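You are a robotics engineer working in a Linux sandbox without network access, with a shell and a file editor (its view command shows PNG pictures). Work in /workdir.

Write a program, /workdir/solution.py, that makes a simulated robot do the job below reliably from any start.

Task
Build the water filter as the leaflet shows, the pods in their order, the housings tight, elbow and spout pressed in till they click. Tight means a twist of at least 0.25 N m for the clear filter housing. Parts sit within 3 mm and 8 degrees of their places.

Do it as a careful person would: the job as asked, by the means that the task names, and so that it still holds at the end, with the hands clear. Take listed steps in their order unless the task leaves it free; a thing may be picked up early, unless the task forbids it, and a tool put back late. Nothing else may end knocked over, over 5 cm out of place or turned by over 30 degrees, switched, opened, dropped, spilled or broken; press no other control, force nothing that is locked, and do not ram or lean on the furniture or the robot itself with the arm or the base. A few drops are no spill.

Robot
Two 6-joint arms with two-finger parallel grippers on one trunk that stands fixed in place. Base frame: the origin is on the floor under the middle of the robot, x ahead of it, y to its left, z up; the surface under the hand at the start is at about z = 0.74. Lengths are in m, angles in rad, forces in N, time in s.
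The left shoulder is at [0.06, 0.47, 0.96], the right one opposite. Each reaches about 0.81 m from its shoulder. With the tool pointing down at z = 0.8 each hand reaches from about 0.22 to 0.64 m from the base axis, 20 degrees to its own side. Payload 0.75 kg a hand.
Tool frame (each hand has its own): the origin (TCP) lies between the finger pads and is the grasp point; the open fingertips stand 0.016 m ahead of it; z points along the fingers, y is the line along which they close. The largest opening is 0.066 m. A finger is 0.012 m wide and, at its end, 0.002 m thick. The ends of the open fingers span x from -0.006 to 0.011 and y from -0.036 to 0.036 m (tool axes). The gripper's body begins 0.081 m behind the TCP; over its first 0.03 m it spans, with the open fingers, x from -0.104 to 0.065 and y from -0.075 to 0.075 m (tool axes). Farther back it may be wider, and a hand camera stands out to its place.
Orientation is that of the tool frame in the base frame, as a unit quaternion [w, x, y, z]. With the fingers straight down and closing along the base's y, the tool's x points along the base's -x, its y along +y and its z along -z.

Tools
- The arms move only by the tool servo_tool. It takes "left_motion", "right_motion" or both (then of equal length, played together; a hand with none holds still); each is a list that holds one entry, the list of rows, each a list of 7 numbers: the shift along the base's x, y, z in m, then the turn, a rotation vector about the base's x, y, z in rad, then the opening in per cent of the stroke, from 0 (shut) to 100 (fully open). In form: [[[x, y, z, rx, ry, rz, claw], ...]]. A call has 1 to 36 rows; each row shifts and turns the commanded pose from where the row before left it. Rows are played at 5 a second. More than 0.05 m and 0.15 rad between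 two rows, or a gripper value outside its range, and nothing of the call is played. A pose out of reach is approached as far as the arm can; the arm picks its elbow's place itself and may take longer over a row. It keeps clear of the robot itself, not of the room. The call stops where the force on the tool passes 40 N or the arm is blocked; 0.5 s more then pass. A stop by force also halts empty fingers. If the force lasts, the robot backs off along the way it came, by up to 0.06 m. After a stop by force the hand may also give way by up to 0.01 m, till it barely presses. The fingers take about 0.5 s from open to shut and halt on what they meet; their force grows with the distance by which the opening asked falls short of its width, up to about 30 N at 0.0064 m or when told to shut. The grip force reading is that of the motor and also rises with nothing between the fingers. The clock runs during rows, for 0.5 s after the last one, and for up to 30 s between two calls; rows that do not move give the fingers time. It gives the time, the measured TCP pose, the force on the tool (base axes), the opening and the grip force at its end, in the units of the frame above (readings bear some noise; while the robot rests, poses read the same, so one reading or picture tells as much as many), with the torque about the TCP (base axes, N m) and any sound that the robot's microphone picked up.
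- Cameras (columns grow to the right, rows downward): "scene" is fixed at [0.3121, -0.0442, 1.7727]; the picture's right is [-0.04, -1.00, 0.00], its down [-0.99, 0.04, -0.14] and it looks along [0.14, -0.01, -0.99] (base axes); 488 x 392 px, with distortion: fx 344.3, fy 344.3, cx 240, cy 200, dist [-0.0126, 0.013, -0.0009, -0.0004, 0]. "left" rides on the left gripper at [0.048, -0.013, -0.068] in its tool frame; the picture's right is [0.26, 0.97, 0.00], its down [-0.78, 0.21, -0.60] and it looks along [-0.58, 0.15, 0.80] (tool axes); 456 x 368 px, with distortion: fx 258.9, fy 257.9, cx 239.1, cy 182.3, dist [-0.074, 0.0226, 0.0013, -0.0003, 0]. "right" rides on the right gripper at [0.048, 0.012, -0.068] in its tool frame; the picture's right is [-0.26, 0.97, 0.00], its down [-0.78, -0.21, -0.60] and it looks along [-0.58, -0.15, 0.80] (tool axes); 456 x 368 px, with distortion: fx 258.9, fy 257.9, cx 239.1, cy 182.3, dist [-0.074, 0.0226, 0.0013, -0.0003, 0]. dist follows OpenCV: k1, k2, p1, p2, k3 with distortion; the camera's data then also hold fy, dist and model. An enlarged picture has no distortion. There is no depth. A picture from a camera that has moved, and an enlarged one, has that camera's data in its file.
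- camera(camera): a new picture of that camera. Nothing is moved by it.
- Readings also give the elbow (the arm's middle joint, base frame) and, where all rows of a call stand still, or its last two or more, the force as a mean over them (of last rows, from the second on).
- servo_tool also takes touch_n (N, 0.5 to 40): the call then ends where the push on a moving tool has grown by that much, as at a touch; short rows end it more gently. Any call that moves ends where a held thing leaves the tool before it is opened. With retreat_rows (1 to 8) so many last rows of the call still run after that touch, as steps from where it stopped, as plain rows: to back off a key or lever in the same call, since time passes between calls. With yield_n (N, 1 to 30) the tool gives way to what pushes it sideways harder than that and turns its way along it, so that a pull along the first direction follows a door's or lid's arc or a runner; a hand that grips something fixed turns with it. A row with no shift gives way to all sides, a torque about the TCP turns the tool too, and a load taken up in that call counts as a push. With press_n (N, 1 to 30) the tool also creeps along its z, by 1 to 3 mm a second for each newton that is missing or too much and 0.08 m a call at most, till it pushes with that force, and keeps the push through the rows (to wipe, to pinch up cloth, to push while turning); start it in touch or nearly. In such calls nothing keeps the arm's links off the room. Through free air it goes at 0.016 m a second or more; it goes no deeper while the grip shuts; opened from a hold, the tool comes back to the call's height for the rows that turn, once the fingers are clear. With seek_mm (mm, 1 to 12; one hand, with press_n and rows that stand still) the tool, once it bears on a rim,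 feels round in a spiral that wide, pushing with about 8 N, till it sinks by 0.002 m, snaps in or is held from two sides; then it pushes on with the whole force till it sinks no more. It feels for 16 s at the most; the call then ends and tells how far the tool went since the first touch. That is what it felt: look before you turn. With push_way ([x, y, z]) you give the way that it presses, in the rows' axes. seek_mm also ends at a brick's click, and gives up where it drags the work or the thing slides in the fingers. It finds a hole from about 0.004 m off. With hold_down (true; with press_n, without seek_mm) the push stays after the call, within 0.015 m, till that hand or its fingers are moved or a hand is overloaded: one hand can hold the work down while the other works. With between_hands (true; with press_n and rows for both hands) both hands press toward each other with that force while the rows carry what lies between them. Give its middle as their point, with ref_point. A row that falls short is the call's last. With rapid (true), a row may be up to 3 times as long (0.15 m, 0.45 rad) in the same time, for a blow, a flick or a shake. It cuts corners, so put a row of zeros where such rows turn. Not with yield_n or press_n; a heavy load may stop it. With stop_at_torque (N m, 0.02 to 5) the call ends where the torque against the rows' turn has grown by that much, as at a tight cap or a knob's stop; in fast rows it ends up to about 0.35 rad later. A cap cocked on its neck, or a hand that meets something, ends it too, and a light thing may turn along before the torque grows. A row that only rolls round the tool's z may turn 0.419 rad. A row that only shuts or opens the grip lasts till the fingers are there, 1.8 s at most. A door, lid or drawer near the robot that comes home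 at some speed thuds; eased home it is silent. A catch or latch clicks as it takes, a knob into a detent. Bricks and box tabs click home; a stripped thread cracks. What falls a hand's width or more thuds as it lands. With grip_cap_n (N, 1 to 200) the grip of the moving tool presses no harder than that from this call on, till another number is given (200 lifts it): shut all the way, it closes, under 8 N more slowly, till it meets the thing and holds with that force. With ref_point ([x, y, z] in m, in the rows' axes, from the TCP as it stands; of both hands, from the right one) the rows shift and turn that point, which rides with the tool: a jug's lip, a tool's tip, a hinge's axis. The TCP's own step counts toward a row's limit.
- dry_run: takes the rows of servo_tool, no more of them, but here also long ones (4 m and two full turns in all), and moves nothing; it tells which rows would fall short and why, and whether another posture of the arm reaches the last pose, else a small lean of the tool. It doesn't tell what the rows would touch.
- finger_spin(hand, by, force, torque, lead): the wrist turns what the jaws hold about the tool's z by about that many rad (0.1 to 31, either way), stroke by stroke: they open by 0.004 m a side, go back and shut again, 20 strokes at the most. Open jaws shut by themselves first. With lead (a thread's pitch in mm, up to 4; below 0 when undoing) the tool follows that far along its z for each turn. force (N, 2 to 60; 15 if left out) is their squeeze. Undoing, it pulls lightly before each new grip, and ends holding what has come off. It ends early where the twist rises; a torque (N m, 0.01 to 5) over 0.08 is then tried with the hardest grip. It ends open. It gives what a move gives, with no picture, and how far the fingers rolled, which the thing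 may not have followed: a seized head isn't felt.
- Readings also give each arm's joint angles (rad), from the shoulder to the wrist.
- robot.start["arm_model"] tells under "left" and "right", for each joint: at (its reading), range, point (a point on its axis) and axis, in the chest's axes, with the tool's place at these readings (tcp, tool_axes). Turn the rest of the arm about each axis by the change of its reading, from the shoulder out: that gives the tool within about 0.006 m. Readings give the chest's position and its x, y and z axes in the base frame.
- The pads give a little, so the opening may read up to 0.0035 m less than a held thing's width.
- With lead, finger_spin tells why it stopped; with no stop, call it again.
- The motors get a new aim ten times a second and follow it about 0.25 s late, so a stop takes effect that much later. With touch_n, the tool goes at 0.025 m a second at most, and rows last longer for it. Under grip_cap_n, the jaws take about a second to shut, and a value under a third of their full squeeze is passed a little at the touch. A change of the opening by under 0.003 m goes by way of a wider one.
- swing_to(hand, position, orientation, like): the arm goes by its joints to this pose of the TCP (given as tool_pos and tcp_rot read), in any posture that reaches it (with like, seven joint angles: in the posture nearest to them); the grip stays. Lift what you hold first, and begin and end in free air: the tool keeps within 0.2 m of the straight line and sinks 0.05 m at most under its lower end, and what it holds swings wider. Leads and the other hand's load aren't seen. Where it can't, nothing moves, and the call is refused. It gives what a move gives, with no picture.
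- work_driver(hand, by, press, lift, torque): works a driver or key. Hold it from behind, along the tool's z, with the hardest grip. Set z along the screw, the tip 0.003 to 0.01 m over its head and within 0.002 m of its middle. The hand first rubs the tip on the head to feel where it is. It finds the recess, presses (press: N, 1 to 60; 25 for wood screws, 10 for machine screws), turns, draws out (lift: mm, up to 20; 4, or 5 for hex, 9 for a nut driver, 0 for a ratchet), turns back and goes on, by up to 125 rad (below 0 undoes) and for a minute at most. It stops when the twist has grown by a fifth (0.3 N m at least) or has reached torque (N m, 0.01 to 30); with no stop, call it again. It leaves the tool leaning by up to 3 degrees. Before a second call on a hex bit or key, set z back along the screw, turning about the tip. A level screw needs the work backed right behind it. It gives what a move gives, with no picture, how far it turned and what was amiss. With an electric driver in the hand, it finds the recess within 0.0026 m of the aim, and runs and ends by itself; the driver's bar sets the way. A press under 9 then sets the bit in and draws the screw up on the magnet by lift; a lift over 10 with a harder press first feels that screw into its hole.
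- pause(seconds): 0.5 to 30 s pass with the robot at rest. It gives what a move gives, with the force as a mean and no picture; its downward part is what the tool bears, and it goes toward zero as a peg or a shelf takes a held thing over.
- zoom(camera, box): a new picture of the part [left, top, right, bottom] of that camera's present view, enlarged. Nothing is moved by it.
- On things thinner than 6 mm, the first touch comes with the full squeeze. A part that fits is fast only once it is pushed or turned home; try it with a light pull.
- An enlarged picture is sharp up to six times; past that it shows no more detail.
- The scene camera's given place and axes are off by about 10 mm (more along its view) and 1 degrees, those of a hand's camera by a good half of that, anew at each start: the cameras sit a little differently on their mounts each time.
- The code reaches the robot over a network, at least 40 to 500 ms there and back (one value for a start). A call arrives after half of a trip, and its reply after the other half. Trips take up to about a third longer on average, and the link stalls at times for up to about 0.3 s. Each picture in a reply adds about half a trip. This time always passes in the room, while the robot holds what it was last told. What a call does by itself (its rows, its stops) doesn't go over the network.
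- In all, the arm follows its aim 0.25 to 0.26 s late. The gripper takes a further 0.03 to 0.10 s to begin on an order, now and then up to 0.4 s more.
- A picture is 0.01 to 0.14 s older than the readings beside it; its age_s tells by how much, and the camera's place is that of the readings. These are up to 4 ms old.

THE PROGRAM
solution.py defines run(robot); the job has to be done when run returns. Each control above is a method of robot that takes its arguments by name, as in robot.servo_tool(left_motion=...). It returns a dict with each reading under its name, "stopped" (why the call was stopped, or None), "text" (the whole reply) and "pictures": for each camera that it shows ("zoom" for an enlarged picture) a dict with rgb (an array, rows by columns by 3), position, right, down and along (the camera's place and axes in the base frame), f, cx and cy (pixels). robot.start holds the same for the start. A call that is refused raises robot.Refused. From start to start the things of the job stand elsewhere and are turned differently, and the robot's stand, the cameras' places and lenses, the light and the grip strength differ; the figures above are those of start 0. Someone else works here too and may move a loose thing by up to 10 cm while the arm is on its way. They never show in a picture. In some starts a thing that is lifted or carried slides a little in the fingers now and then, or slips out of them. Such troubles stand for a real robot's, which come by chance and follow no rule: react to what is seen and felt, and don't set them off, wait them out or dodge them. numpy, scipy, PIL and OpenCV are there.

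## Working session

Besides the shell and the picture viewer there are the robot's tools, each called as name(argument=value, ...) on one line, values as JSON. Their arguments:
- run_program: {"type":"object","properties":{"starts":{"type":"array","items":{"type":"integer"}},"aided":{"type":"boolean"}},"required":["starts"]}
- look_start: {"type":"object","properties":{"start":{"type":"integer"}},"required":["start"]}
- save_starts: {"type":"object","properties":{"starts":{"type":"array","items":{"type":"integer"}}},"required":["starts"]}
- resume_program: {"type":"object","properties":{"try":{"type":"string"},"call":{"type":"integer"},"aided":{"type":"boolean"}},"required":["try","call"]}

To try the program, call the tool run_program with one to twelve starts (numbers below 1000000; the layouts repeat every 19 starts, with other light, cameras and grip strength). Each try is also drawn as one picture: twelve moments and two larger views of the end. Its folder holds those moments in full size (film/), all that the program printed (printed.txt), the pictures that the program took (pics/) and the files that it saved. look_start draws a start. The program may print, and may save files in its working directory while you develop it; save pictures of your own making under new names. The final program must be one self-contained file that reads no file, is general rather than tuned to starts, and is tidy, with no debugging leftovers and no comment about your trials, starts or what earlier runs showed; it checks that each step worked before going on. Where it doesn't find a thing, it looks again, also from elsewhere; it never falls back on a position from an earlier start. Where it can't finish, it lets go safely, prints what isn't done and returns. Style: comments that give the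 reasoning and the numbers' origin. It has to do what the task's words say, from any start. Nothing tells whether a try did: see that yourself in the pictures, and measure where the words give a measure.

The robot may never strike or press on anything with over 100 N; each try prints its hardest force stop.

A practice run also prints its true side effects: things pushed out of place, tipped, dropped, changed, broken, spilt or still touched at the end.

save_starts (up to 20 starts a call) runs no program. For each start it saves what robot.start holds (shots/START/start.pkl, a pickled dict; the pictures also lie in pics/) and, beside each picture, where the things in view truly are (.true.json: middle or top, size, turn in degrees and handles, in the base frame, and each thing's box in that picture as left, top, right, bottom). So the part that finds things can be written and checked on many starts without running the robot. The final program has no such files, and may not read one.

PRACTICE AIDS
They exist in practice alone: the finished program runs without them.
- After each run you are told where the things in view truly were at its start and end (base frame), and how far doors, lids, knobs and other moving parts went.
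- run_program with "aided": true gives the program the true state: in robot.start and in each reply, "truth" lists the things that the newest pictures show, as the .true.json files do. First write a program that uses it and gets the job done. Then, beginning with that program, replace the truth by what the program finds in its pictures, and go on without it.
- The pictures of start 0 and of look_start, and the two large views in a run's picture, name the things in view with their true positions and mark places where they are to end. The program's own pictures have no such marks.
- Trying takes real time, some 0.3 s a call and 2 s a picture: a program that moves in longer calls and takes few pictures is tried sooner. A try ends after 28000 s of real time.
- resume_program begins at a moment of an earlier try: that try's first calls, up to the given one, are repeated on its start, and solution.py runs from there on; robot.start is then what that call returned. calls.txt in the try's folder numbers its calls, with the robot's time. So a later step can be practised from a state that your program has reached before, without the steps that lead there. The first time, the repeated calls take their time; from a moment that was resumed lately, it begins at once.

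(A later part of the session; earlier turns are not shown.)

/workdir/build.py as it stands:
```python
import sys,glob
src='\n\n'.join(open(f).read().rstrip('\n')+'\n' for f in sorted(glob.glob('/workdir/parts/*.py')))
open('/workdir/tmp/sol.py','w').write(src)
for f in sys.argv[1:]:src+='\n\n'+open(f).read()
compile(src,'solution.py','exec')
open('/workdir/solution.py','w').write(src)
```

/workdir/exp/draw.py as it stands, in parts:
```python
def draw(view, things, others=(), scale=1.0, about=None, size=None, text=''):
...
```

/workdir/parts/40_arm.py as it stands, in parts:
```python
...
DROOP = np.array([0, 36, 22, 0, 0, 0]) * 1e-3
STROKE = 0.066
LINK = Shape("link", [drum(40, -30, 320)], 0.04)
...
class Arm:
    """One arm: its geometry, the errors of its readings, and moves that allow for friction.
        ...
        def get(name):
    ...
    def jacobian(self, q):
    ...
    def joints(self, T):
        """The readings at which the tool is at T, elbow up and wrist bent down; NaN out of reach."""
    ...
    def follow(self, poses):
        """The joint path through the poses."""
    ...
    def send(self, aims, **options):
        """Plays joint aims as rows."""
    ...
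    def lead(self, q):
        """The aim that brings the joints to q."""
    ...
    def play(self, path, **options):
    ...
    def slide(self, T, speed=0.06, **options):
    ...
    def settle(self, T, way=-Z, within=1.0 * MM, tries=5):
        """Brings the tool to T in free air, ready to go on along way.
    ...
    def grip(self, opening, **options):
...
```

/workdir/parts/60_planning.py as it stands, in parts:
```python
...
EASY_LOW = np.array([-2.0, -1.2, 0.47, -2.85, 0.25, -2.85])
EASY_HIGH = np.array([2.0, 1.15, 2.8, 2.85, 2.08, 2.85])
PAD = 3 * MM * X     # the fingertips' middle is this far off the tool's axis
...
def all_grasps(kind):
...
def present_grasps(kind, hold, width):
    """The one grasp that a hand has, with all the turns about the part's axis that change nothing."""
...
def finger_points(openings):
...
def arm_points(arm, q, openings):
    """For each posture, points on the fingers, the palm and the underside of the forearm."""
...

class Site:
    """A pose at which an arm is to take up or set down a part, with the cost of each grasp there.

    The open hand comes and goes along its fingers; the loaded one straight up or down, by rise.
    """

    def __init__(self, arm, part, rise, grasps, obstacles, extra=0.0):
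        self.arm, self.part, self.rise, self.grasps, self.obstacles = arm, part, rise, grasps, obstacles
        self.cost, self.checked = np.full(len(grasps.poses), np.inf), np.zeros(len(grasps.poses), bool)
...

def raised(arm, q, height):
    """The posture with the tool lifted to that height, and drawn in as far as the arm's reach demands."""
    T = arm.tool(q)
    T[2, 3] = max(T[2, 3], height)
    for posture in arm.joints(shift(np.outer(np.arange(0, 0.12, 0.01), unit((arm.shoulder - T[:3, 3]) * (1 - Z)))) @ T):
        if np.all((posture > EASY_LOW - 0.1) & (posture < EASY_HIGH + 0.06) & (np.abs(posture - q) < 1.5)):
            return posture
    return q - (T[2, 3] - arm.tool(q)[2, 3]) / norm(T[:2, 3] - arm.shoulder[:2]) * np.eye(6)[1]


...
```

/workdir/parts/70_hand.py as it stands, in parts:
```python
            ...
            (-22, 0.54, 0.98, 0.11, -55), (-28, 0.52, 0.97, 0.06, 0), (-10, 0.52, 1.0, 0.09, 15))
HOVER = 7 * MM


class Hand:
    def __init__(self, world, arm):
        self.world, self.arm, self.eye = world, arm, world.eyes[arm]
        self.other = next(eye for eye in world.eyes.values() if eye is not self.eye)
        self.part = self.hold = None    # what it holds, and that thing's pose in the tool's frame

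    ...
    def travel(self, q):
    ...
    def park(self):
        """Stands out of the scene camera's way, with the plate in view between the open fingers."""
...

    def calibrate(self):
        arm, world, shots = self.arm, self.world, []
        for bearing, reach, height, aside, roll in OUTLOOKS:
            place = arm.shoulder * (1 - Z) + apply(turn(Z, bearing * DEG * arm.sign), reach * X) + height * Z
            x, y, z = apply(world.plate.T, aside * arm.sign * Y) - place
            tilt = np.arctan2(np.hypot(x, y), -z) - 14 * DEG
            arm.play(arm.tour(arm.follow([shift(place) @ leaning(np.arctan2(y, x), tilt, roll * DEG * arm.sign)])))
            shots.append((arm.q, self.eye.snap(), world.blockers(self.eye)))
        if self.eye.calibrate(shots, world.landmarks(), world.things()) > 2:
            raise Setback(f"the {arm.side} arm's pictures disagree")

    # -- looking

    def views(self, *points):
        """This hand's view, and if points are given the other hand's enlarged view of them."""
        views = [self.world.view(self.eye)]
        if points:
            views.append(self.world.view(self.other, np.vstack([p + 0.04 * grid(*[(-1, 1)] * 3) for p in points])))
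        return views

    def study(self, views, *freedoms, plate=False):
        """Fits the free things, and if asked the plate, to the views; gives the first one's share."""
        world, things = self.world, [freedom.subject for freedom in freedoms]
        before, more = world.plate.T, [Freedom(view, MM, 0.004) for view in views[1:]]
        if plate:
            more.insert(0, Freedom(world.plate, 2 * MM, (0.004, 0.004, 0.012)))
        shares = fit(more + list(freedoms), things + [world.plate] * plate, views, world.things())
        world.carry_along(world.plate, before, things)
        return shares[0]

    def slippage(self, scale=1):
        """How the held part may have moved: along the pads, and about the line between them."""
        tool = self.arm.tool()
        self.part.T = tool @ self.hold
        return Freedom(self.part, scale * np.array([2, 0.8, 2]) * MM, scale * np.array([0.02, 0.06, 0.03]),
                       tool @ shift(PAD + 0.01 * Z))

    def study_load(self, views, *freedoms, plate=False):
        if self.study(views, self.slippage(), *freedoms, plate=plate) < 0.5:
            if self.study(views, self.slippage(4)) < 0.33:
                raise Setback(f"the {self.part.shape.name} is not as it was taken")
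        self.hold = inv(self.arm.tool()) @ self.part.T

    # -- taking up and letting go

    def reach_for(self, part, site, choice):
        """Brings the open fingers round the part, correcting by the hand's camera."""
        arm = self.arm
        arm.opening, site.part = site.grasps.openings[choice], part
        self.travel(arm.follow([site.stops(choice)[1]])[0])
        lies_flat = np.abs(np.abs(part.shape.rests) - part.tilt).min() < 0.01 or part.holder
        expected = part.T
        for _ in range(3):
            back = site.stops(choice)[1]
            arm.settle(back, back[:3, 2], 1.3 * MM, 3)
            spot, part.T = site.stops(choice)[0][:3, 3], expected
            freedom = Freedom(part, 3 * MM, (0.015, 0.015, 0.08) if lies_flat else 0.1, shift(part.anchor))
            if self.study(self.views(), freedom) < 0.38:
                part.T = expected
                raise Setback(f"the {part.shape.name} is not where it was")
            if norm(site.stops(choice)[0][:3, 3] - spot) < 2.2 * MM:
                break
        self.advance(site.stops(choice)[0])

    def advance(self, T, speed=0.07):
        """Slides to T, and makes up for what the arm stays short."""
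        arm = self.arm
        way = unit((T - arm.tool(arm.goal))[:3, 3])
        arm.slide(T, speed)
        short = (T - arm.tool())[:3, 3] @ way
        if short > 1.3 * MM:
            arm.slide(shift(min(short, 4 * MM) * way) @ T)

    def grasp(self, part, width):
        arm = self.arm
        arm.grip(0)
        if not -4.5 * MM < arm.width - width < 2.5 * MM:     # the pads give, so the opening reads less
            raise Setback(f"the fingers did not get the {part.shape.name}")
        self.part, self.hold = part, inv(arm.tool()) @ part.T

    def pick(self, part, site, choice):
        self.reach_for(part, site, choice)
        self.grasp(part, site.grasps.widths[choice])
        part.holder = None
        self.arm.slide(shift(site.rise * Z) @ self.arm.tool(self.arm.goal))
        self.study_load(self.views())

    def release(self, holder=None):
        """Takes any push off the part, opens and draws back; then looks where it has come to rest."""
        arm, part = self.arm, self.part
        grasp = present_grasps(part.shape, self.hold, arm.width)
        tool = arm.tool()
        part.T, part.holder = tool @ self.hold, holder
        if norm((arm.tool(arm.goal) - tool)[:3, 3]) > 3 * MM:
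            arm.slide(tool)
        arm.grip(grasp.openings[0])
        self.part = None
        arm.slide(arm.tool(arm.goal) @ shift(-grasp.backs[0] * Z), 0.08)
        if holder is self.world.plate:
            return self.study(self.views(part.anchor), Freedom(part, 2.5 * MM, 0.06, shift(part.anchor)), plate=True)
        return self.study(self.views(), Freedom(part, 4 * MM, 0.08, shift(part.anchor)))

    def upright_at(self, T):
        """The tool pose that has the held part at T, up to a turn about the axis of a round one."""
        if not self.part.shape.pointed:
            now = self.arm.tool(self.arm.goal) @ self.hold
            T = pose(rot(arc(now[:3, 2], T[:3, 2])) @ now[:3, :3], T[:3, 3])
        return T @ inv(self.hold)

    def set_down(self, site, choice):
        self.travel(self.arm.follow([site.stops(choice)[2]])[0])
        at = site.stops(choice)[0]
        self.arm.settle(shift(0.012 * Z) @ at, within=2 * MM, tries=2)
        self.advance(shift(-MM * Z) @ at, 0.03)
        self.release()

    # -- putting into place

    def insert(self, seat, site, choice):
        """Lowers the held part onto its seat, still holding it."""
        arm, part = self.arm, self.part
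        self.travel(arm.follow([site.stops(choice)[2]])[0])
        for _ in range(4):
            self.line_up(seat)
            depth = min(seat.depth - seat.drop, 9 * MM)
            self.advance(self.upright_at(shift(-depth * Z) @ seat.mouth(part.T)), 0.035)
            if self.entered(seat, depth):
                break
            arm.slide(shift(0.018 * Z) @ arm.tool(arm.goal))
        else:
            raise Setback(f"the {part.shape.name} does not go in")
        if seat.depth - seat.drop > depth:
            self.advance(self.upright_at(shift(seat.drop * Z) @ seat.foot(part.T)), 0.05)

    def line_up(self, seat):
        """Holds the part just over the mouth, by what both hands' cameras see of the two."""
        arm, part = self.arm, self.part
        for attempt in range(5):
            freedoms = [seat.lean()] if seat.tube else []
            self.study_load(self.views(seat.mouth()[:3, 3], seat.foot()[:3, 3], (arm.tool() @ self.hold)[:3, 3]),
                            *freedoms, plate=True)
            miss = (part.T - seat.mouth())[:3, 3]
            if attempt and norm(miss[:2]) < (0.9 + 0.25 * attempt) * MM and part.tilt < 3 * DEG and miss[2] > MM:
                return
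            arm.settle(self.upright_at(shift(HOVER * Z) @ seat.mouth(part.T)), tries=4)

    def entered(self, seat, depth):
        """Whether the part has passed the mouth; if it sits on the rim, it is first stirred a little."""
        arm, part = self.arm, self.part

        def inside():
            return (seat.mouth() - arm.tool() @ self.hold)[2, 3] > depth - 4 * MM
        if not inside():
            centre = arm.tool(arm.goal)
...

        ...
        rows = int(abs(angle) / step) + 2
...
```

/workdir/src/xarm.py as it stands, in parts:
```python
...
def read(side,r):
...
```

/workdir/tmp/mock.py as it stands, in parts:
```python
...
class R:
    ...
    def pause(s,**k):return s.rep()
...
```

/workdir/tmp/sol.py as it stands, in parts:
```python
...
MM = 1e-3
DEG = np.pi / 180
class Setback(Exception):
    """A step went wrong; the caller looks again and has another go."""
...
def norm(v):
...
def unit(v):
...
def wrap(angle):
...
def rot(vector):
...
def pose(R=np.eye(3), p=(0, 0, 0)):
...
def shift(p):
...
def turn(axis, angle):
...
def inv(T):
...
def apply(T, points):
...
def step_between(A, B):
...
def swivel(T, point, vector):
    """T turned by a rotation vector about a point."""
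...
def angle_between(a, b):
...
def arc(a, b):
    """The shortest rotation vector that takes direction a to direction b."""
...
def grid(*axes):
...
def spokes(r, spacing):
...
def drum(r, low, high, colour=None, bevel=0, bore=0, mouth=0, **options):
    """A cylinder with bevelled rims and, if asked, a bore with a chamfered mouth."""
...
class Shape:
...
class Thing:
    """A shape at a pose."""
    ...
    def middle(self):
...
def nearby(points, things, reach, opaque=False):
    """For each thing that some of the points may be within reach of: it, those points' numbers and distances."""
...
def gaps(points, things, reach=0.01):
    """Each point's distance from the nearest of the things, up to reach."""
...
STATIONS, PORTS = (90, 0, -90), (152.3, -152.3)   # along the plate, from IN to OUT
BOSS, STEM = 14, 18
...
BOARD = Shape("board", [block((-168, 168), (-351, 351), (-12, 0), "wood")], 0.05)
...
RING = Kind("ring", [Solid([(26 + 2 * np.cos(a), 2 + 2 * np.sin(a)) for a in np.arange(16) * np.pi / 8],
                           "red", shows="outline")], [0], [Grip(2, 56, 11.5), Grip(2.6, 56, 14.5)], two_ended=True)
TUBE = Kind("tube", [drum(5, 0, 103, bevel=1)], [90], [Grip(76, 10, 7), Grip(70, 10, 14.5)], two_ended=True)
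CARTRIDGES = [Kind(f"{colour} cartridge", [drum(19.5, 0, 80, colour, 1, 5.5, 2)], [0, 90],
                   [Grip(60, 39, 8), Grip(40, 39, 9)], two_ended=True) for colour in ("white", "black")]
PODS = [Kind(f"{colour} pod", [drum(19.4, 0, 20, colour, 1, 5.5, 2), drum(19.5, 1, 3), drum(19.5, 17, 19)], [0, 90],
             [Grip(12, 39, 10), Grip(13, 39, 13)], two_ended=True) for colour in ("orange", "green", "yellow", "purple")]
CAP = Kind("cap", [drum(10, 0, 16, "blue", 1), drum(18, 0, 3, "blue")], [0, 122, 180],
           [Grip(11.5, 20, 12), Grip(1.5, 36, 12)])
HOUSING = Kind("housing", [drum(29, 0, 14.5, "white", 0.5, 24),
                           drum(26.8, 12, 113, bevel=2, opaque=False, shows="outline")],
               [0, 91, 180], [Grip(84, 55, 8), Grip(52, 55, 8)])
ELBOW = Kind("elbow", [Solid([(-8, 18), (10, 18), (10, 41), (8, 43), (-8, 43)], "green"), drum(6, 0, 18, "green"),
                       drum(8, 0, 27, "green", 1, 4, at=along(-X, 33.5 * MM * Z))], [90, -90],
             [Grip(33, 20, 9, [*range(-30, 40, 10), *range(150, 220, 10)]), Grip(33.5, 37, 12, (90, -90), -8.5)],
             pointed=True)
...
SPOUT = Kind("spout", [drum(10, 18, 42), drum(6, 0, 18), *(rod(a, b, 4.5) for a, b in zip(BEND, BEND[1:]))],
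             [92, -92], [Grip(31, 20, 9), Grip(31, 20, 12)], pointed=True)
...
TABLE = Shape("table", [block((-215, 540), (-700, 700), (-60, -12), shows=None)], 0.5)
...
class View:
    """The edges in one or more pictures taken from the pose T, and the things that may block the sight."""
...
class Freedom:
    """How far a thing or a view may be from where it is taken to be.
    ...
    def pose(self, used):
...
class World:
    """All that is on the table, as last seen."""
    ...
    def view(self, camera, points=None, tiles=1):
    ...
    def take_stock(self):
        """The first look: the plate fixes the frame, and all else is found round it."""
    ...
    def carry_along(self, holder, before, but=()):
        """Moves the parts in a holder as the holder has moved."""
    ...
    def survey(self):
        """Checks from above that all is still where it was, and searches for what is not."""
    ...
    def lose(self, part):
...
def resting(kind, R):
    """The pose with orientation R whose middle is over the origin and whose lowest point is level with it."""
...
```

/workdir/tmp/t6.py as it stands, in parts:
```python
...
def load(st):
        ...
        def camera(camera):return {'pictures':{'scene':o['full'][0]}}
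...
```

View /workdir/tmp/a.png

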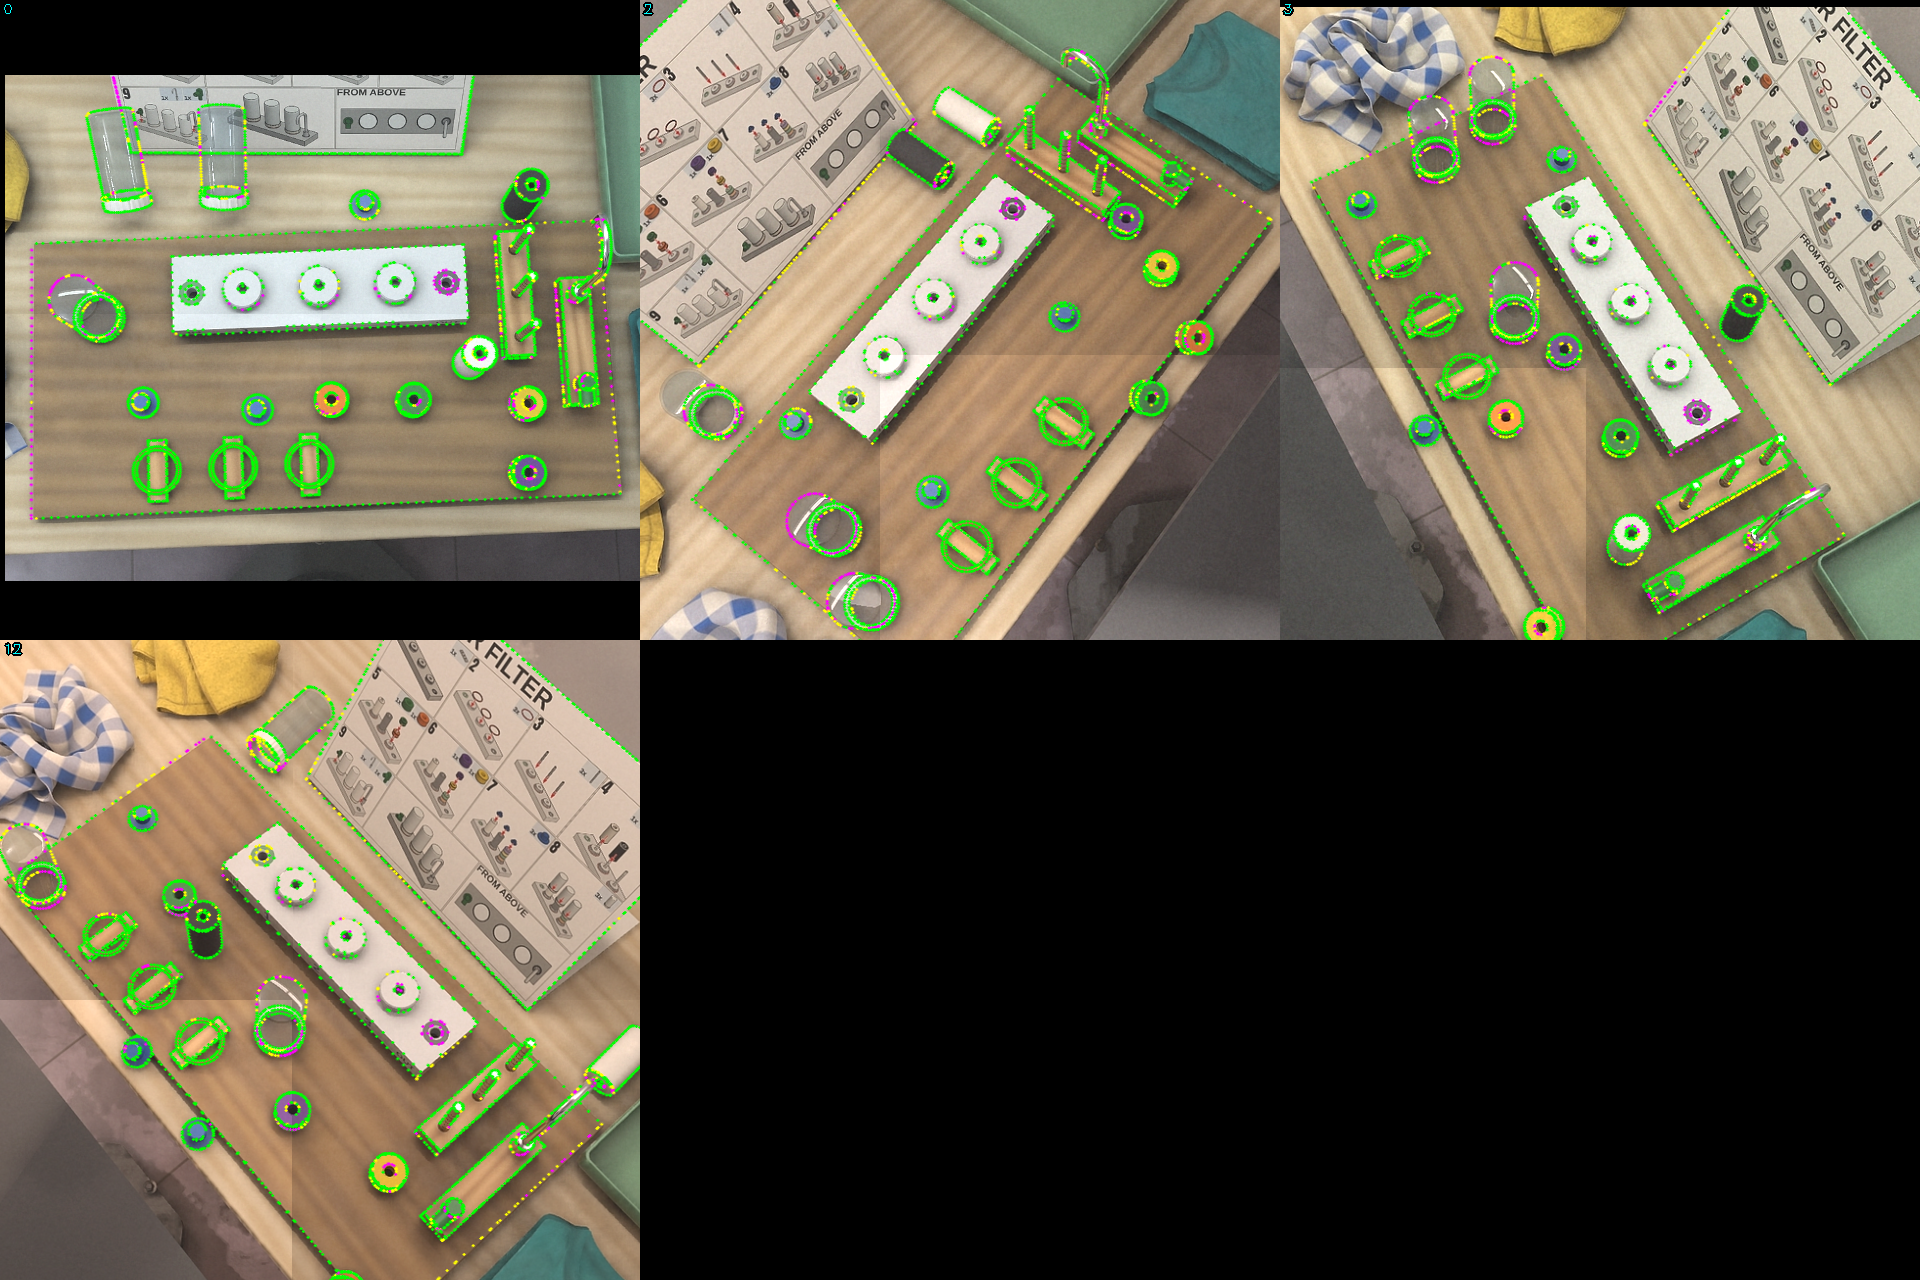

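```bash
cd /workdir && python - <<'EOF'
import re
p='parts/60_planning.py';s=open(p).read()
a=s.index('class Site:');b=s.index('def raised(')
new='''def headroom(part, obstacles):
    """How far the part has to be lifted to come free."""
    surface = apply(part.T, part.shape.surface)
    return next((lift for lift in np.arange(0.025, 0.14, 0.005)
                 if gaps(surface + lift * Z, obstacles, 0.02).min() > 0.015), 0.04)


class Site:
    """A pose at which a hand is to take up or set down a part, with the cost of each grasp there.

    The open hand comes and goes along its fingers; the loaded one straight up or down, by rise.
    """

    def __init__(self, hand, part, grasps, obstacles, extra=0.0, rise=None):
        self.hand, self.part, self.grasps, self.obstacles = hand, part, grasps, obstacles
        self.rise = headroom(part, obstacles) if rise is None else rise
        self.cost, self.checked = np.full(len(grasps.poses), np.inf, np.float32), np.zeros(len(grasps.poses), bool)
        index = np.flatnonzero(grasps.poses[:, :3, 2] @ part.T[2, :3] < -np.cos(70 * DEG))
        for stops in (1, 3):
            tools = self.stops(index)[:stops]
            q = hand.arm.joints(tools)
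            easy = np.all((q > EASY_LOW) & (q < EASY_HIGH) & (np.abs(q - q[0]) < 1), (0, 2))
            index, q, tool = index[easy], q[:, easy], tools[0, easy]
        self.cost[index] = (
            extra + grasps.costs[index]
            + ((np.arccos(np.minimum(-tool[:, 2, 2], 1)) - 28 * DEG) / (28 * DEG)) ** 2
            + 3 * np.clip(tool[:, 2, 0] + 0.3, 0, 1)     # the camera sees best from below the fingers
            + 2 * np.abs(tool[:, 2, 1])                  # fingers side by side disturb a part least
            + 10 * np.clip(0.95 - q[..., 2].min(0), 0, 1) ** 2 + 10 * np.clip(0.6 - q[..., 4].min(0), 0, 1) ** 2
            + 0.15 * (q[0, :, 3] ** 2 + q[0, :, 5] ** 2))

    def stops(self, index):
        """The tool's poses: at the part, drawn back, and lifted."""
        at = self.part.T @ self.grasps.poses[index]
        return np.stack([at, at @ shift(-np.multiply.outer(self.grasps.backs[index], Z)), shift(self.rise * Z) @ at])

    def check(self, index):
        """Adds to these grasps' costs for each thing that the arm comes near."""
        arm, (at, back, lifted) = self.hand.arm, self.stops(index)
        q = arm.joints(np.concatenate([at, (at + back) / 2, back, (at + lifted) / 2, lifted]))
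        points = arm_points(arm, q, np.tile(self.grasps.openings[index], 5)).reshape(5, len(index), -1, 3)
        # The fingertips may all but touch; the farther back, the more room is asked.
        margin = np.minimum(0.06 * (0.016 - apply(inv(at[0]), points[0, 0])[:, 2]), 6 * MM) - 0.3 * MM
        for cloud, things in ((points, self.obstacles), (points[:3], [self.part])):
            for _, near, distance in nearby(cloud.reshape(-1, 3), things, 0.018):
                room = np.full(len(index), 1.0)
                np.minimum.at(room, near // len(margin) % len(index), distance - margin[near % len(margin)])
                self.cost[index] += np.where(room > 0, 2.5 * np.exp(-np.abs(room) / (4 * MM)), np.inf)
        shut = apply(at, finger_points(self.grasps.widths[index] + 2 * MM))
        self.cost[index[gaps(shut.reshape(-1, 3), [self.part]).reshape(len(index), -1).min(1) < 0]] = np.inf
        self.checked[index] = True


Move = namedtuple("Move", "cost sites choices")
NO_MOVE = Move(np.inf, (), ())


def best_move(sites, limit=np.inf, rigid=False):
    """The cheapest grasp that serves at all the sites; unless rigid, a round part may end turned any way.

    Looking for collisions is the dear part, so it is done only for the grasps that are in the lead.
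    """
    alike = 1 if rigid else sites[0].grasps.alike
    while True:
        tables = [site.cost.reshape(-1, alike) for site in sites]
        total = sum(table.min(1) for table in tables)
        row = total.argmin()
        if total[row] >= limit:
            return NO_MOVE
        choices = [row * alike + table[row].argmin() for table in tables]
        if all(site.checked[k] for site, k in zip(sites, choices)):
            return Move(total[row], sites, choices)
        for site, table, k in zip(sites, tables, choices):
            if not site.checked[k]:
                open_ = np.flatnonzero(~site.checked & np.isfinite(site.cost + np.repeat(total, alike)))
                promise = site.cost[open_] + total[open_ // alike] - table.min(1)[open_ // alike]
                site.check(open_[np.argsort(promise)[:24]])


def best_site(sites):
    """The best of several ways to set down what a hand holds."""
    best = NO_MOVE
    for site in sorted(sites, key=lambda site: site.cost.min()):
        best = min(best, best_move([site], best.cost), key=lambda move: move.cost)
    return best


def best_chain(layers):
    """The first of the cheapest moves that take a part to one place of each layer in turn, with the cost of all.

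    A place is a pair of sites, one for each hand.
    """
    alike = layers[0][0][0].grasps.alike
    while all(layers):
        tables = [np.array([[site.cost for site in place] for place in layer]).reshape(len(layer), 2, -1, alike).min(3)
                  for layer in layers]
        arriving = [tables[-1]]     # by place, hand and grasp: the cost of setting it down there and of all that follows
        for table in tables[-2::-1]:
            onward = (table + arriving[0].min(0)).min((1, 2))
            arriving.insert(0, table + onward[:, None, None])
        if onward.min() == np.inf:
            break
        here, moves = onward.argmin(), []
        for k in range(len(layers) - 1):
            there, hand, _ = np.unravel_index((tables[k][here] + arriving[k + 1]).argmin(), tables[k + 1].shape)
            moves.append(best_move([layers[k][here][hand], layers[k + 1][there][hand]]))
            here = there
        cost = sum(move.cost for move in moves)
        if cost < onward.min() + 1.5 * len(moves) - 1:
            return moves[0]._replace(cost=cost)
    return NO_MOVE


'''
open(p,'w').write(s[:a]+new+s[b:])

p='parts/70_hand.py';s=open(p).read()
a=s.index('    # -- looking')
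s=s[:a]+'''    # -- looking

    def views(self, *points):
        """This hand's view, and if points are given the other hand's enlarged view of them."""
        views = [self.world.view(self.eye)]
        if points:
            views.append(self.world.view(self.other, np.vstack([p + 0.04 * grid(*[(-1, 1)] * 3) for p in points])))
        return views

    def study(self, views, *freedoms, plate=False):
        """Fits the free things, and if asked the plate, to the views; gives the first one's share."""
        world, things = self.world, [freedom.subject for freedom in freedoms]
        before, more = world.plate.T, [Freedom(view, MM, 0.004) for view in views[1:]]
        if plate:
            more.insert(0, Freedom(world.plate, 2 * MM, (0.004, 0.004, 0.012)))
        shares = fit(more + list(freedoms), things + [world.plate] * plate, views, world.things())
        if plate and shares[-1] < 0.25:
            world.plate.T = before
            raise Setback("the base plate is not where it was")
        world.carry_along(world.plate, before, things)
        return shares[0]

    def slippage(self, scale=1):
        """How the held part may have moved: along the pads, and about the line between them."""
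        tool = self.arm.tool()
        self.part.T = tool @ self.hold
        return Freedom(self.part, scale * np.array([2, 0.8, 2]) * MM, scale * np.array([0.02, 0.06, 0.03]),
                       tool @ shift(PAD + 0.01 * Z))

    def study_load(self, views, *freedoms, plate=False):
        if self.empty():
            raise Setback(f"the {self.part.shape.name} has slipped out")
        if self.study(views, self.slippage(), *freedoms, plate=plate) < 0.5:
            if self.study(views, self.slippage(4)) < 0.33:
                raise Setback(f"the {self.part.shape.name} is not as it was taken")
        self.hold = inv(self.arm.tool()) @ self.part.T

    def empty(self):
        return self.part is None or self.arm.width < 0.5 * self.width

    # -- taking up and letting go

    def reach_for(self, part, site, choice):
        """Brings the open fingers round the part, correcting by the hand's camera."""
        arm = self.arm
        expected = part.T = site.part.T
        arm.opening, site.part = site.grasps.openings[choice], part
        self.travel(arm.follow([site.stops(choice)[1]])[0])
        lies_flat = np.abs(np.abs(part.shape.rests) - part.tilt).min() < 0.01 and not part.holder
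        for _ in range(3):
            back = site.stops(choice)[1]
            arm.settle(back, back[:3, 2], 1.3 * MM, 3)
            spot, part.T = site.stops(choice)[0][:3, 3], expected
            freedom = Freedom(part, 3 * MM, (0.015, 0.015, 0.08) if lies_flat else 0.08, shift(part.anchor))
            if self.study(self.views(), freedom) < 0.38:
                part.T = expected
                raise Setback(f"the {part.shape.name} is not where it was")
            if norm(site.stops(choice)[0][:3, 3] - spot) < 2.2 * MM:
                break
        self.advance(site.stops(choice)[0])

    def advance(self, T, speed=0.07):
        """Slides to T, and makes up for what the arm stays short."""
        arm = self.arm
        way = unit((T - arm.tool(arm.goal))[:3, 3])
        arm.slide(T, speed)
        short = (T - arm.tool())[:3, 3] @ way
        if short > 1.3 * MM:
            arm.slide(shift(min(short, 4 * MM) * way) @ T)

    def grasp(self, part, width):
        arm = self.arm
        arm.grip(0)
        if not -4.5 * MM < arm.width - width < 2.5 * MM:     # the pads give, so the opening reads less
            raise Setback(f"the fingers did not get the {part.shape.name}")
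        self.part, self.hold, self.width = part, inv(arm.tool()) @ part.T, width

    def pick(self, part, site, choice):
        self.reach_for(part, site, choice)
        self.grasp(part, site.grasps.widths[choice])
        part.holder = None
        self.arm.slide(shift(site.rise * Z) @ self.arm.tool(self.arm.goal))
        self.study_load(self.views())

    def grasps(self):
        return present_grasps(self.part.shape, self.hold, self.width)

    def release(self, holder=None):
        """Takes any push off the part, opens and draws back; then looks where it has come to rest."""
        arm, part, grasps, tool = self.arm, self.part, self.grasps(), self.arm.tool()
        part.T, part.holder = tool @ self.hold, holder
        if norm((arm.tool(arm.goal) - tool)[:3, 3]) > 3 * MM or arm.adrift:
            arm.slide(tool)
        arm.grip(grasps.openings[0])
        self.part = None
        self.world.seen.pop(part, None)
        arm.slide(arm.tool(arm.goal) @ shift(-grasps.backs[0] * Z), 0.08)
        views = self.views(part.anchor) if holder else self.views()
        if self.study(views, Freedom(part, 3 * MM, 0.07, shift(part.anchor)), plate=bool(holder)) < 0.35:
            self.world.lose(part)
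            raise Setback(f"the {part.shape.name} has not stayed where it was put")

    def withdraw(self):
        """Gets the fingers away from whatever they are at."""
        arm = self.arm
        if gaps(apply(arm.tool(), finger_points(arm.width)[0]), self.world.things(), 0.02).min() < 0.015:
            arm.grip(max(arm.opening, arm.width + 0.018))
            arm.slide(arm.tool(arm.goal) @ shift(-0.045 * Z))

    def upright_at(self, T):
        """The tool pose that has the held part at T, up to a turn about the axis of a round one."""
        if not self.part.shape.pointed:
            now = self.arm.tool(self.arm.goal) @ self.hold
            T = pose(rot(arc(now[:3, 2], T[:3, 2])) @ now[:3, :3], T[:3, 3])
        return T @ inv(self.hold)

    def carry(self, sites):
        """Takes the held part to just above the best of the sites; gives its pose there."""
        move = best_site(sites)
        if move is NO_MOVE:
            raise Setback(f"the {self.part.shape.name} cannot be put there as it is held")
        at, _, lifted = move.sites[0].stops(move.choices[0])
        self.travel(self.arm.follow([lifted])[0])
        return at @ self.hold

    def set_down(self, T):
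        self.study_load(self.views())
        self.arm.settle(self.upright_at(shift(0.012 * Z) @ T), within=2 * MM, tries=2)
        self.advance(self.upright_at(shift(-MM * Z) @ T), 0.03)
        self.release()

    # -- putting into place

    def insert(self, seat, yaw):
        """Lowers the held part onto its seat and lets go."""
        arm, part = self.arm, self.part
        if seat.over:
            self.line_up(seat.over, yaw)
        for _ in range(4):
            self.line_up(seat, yaw)
            depth = min(seat.depth - seat.drop, 9 * MM)
            self.advance(self.upright_at(shift(-depth * Z) @ seat.mouth(yaw)), 0.035)
            if self.entered(seat, depth):
                break
            arm.slide(shift(0.018 * Z) @ arm.tool(arm.goal))
        else:
            raise Setback(f"the {part.shape.name} does not go in")
        if seat.depth - seat.drop > depth + MM:
            if seat.core:   # the tube leans in its hole: stand it up first, or it would bind
                arm.slide(self.upright_at(shift((seat.depth - depth - 4 * MM) * Z) @ seat.foot(yaw)))
            self.advance(self.upright_at(shift(seat.drop * Z) @ seat.foot(yaw)), 0.05)
        self.release(self.world.plate)

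    def line_up(self, seat, yaw):
        """Holds the part just over the mouth, by what both hands' cameras see of the two."""
        arm, part = self.arm, self.part
        for attempt in range(5):
            lean = [Freedom(seat.core.part, 0.4 * MM, (0.04, 0.04, 0))] if seat.core else []
            self.study_load(self.views(seat.mouth()[:3, 3], seat.foot()[:3, 3], (arm.tool() @ self.hold)[:3, 3]),
                            *lean, plate=True)
            miss = (part.T - seat.mouth())[:3, 3]
            if attempt and norm(miss[:2]) < (0.9 + 0.25 * attempt) * MM and part.tilt < 3 * DEG and miss[2] > MM:
                return
            arm.settle(self.upright_at(shift(HOVER * Z) @ seat.mouth(yaw)), tries=4)

    def entered(self, seat, depth):
        """Whether the part has passed the mouth; if it sits on the rim, it is first stirred a little."""
        arm, part = self.arm, self.part

        def inside():
            return (seat.mouth() - arm.tool() @ self.hold)[2, 3] > 0.5 * depth
        if not inside():
            centre = arm.tool(arm.goal)
            arm.play(arm.follow([*(shift(2.5 * MM * spokes(1, 0.5)) @ centre), centre]))
        self.study_load(self.views(seat.mouth()[:3, 3]), plate=True)
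        return inside() and part.tilt < 9 * DEG and norm((part.T - seat.mouth())[:2, 3]) < 6 * MM

    def twist(self, angle, about, step, **options):
        """Turns the tool about the upright line through a point, step radians a row."""
        start = self.arm.tool(self.arm.goal)
        rows = int(abs(angle) / step) + 2
        self.arm.play(self.arm.follow(swivel(start, about, np.outer(np.arange(1, rows + 1) / rows, angle * Z))), **options)

    def screw(self, part, move, angle):
        """Turns a housing stroke by stroke, till two strokes running have ended at the torque."""
        arm, site, choice, stops = self.arm, move.sites[0], move.choices[0], 0
        self.reach_for(part, site, choice)
        start, axis = site.stops(choice)[0], part.middle
        for _ in range(int(THREAD / abs(angle)) + 3):
            self.grasp(part, site.grasps.widths[choice])
            try:
                self.twist(angle, axis, 0.03 if stops else 0.08, stop_at_torque=TIGHT)
                stops = 0
            except Stopped:
                if "torque" not in str(arm.reply["stopped"]):
                    raise
                stops += 1
            turned = step_between(start, arm.tool())[5]
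            if stops > 1 and abs(turned) < 25 * DEG:
                self.release(self.world.plate)
                return
            arm.slide(arm.tool(arm.goal))
            arm.grip(STROKE)
            self.part = None
            self.twist(-turned, axis, 0.14)
            arm.settle(start, start[:3, 1], 1.5 * MM, 2)
        raise Setback("the housing does not get tight")

    def press(self):
        """Pushes straight down, harder and harder, till the held part is heard to snap in."""
        arm = self.arm
        rest, give = arm.aim, -arm.jacobian(arm.q)[2] / STIFFNESS
        for force in (3, 6, 9, 12, 15):     # it takes about 6 N, and the pads slide at about 15
            arm.send(np.linspace(arm.aim, rest + force * give, 4)[1:])
            heard = any(sound in arm.reply["text"].partition("heard:")[2] for sound in ("snap", "click"))
            if heard:
                break
        arm.send(np.linspace(arm.aim, rest, 4)[1:])
        return heard
'''
s=s.replace('''HOVER = 7 * MM
''','''HOVER = 7 * MM
THREAD = 1400 * DEG     # a housing is home after about 3.4 turns
TIGHT = 0.33            # N m: a third more than the task asks
''').replace('''        self.part = self.hold = None    # what it holds, and that thing's pose in the tool's frame''','''        self.part = self.hold = self.width = None    # what it holds, its pose in the tool's frame and its width''')
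open(p,'w').write(s)

p='parts/40_arm.py';s=open(p).read()
s=s.replace('STROKE = 0.066','STIFFNESS = np.array([100, 210, 300, 78, 80, 40])    # N m for each radian that a joint is kept from its aim\nSTROKE = 0.066')
open(p,'w').write(s)
EOF
cat > parts/80_job.py <<'EOF'
# ---------------------------------------------------------------- the job
REGRIP = 6      # what setting a part down and taking it up anew adds to a plan's cost
STACK = Shape("finished station", [drum(29, 0, 116)], 0.05)


class Seat:
    """Where a part belongs.

    In mm: its place along the plate, the height of its foot when home and when it starts to
    enter, and how far above home the fingers let go. core is the seat of the tube that it goes
    onto; over is a seat that it has to pass on its way down.
    """

    def __init__(self, plate, kind, y, foot, mouth, drop, core=None, over=None):
        self.plate, self.kind, self.y, self.core, self.over = plate, kind, y, core, over
        self.home, self.depth, self.drop = shift(MM * (y * Y + foot * Z)), (mouth - foot) * MM, drop * MM
        self.part = None

    def __str__(self):
        return self.kind.name + (f" at station {STATIONS.index(self.y) + 1}" if self.y in STATIONS else "")

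    def foot(self, yaw=0.0):
        return self.plate.T @ self.home @ turn(Z, yaw)

    def mouth(self, yaw=0.0):
        T = self.foot(yaw) @ shift(self.depth * Z)
        if self.core:
            T[:2, 3] = apply(self.core.part.T, TUBE.length * Z)[:2]
        return T

    def yaw(self, part):
        M = inv(self.foot()) @ part.T
        return np.arctan2(M[1, 0], M[0, 0]) * self.kind.pointed

    def holds(self, part, height=0.0, within=2.5 * MM):
        """Whether the part stands here, that far above home."""
        *aside, up = apply(inv(self.foot()), part.T[:3, 3])
        return part.shape is self.kind and norm(aside) < 4 * MM and abs(up - height) < within and part.tilt < 7 * DEG


def leaflet_seats(plate):
    """All seats in the leaflet's order."""
    rings = [Seat(plate, RING, y, 0, BOSS, 5.5) for y in STATIONS]      # the fingertips reach below a ring
    tubes = [Seat(plate, TUBE, y, 0, BOSS, 1) for y in STATIONS]
    fillings = [Seat(plate, kind, tube.y, BOSS, 103, 0.5, tube) for kind, tube in zip(CARTRIDGES, tubes)]
    fillings += [Seat(plate, kind, STATIONS[2], BOSS + 20 * k, 103, 0.5, tubes[2]) for k, kind in enumerate(PODS)]
    caps = [Seat(plate, CAP, tube.y, BOSS + 80, 103, 0.5, tube) for tube in tubes]
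    # A housing's home here is where it lands on the thread. The middle one is turned while there is most room.
    housings = [Seat(plate, HOUSING, caps[k].y, 10.3, BOSS, -0.5, over=caps[k]) for k in (1, 0, 2)]
    fittings = [Seat(plate, kind, y, -STEM, 0, 4) for kind, y in zip((ELBOW, SPOUT), PORTS)]
    return rings + tubes + fillings + caps + housings + fittings


class Job:
    def __init__(self, robot):
        arms = [Arm(robot, side) for side in ("left", "right")]
        self.world = World(robot, arms)
        self.hands = [Hand(self.world, arm) for arm in arms]
        self.seats = []

    def persist(self, step, *arguments, tries=6):
        """Does a step; after a setback it frees the hands and has another go."""
        for left in range(tries)[::-1]:
            try:
                self.free_hands()
                return step(*arguments)
            except Setback as setback:
                print(f"setback: {setback}")
                if not left:
                    raise

    def free_hands(self):
        for hand in self.hands:
            if hand.part and hand.empty():
                self.world.lose(hand.part)
                hand.part = None
            if hand.part and hand.part.holder:
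                hand.release(hand.part.holder)
            elif hand.part:
                hand.part.T = hand.arm.tool() @ hand.hold
                hand.arm.slide(shift(headroom(hand.part, hand.obstacles()) * Z) @ hand.arm.tool())
                hand.set_down(hand.carry(self.ways_down(hand, self.rests(hand.part))))
            hand.withdraw()
            hand.park()

    def get_ready(self):
        self.world.take_stock()
        self.seats = leaflet_seats(self.world.plate)

    # -- choosing moves

    def places(self, part, targets, ghosts=()):
        """For each target (a pose of the part and its extra cost), both hands' sites."""
        obstacles = [[*hand.obstacles(part), *ghosts] for hand in self.hands]
        return [[Site(hand, Thing(part.shape, T), all_grasps(part.shape), things, extra)
                 for hand, things in zip(self.hands, obstacles)] for T, extra in targets]

    def ways_down(self, hand, targets):
        grasps, obstacles = hand.grasps(), hand.obstacles()
        return [Site(hand, Thing(hand.part.shape, T), grasps, obstacles, extra) for T, extra in targets]

    def rests(self, part):
        """Free poses on the board for a part that has to change hands or be taken another way."""
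        world, kind, targets = self.world, part.shape, []
        things = [thing for thing in world.things(part) if thing.shape not in (BOARD, TABLE)]
        spots = apply(world.board.T, grid(np.arange(-0.12, 0.13, 0.04), np.arange(-0.28, 0.29, 0.04), [0]))
        for tilt in kind.rests:
            lying = abs(np.sin(tilt)) > 0.01
            for yaw in np.arange(0, 360, 30 if lying else 360) * DEG:
                poses = shift(spots) @ resting(kind, turn(Z, yaw) @ turn(X, tilt))
                points = apply(poses, kind.surface[::4])
                room = gaps(points.reshape(-1, 3), things, 0.04).reshape(len(poses), -1).min(1)
                inside = (BOARD.high - np.abs(apply(inv(world.board.T), points)))[..., :2].min((1, 2))
                targets += [(T, REGRIP + 2 * lying + 60 * (0.04 - gap))
                            for T, gap in zip(poses, np.minimum(room, inside)) if gap > 0.012]
        return targets

    @staticmethod
    def goals(seat):
        """A fitting may go in pointing any way, since it can be turned in its port."""
        yaws = np.arange(-180, 180, 20) * DEG if seat.kind.pointed else [0]
        return [(shift(seat.drop * Z) @ seat.foot(yaw), 3 * abs(yaw)) for yaw in yaws]

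    def plan(self, part, seat, ghosts=(), direct=True):
        """The next move on the part's way to the seat, and whether it ends there."""
        ends = [part.T] + [swivel(part.T, part.middle, np.pi * part.T[:3, 0])] * part.shape.two_ended
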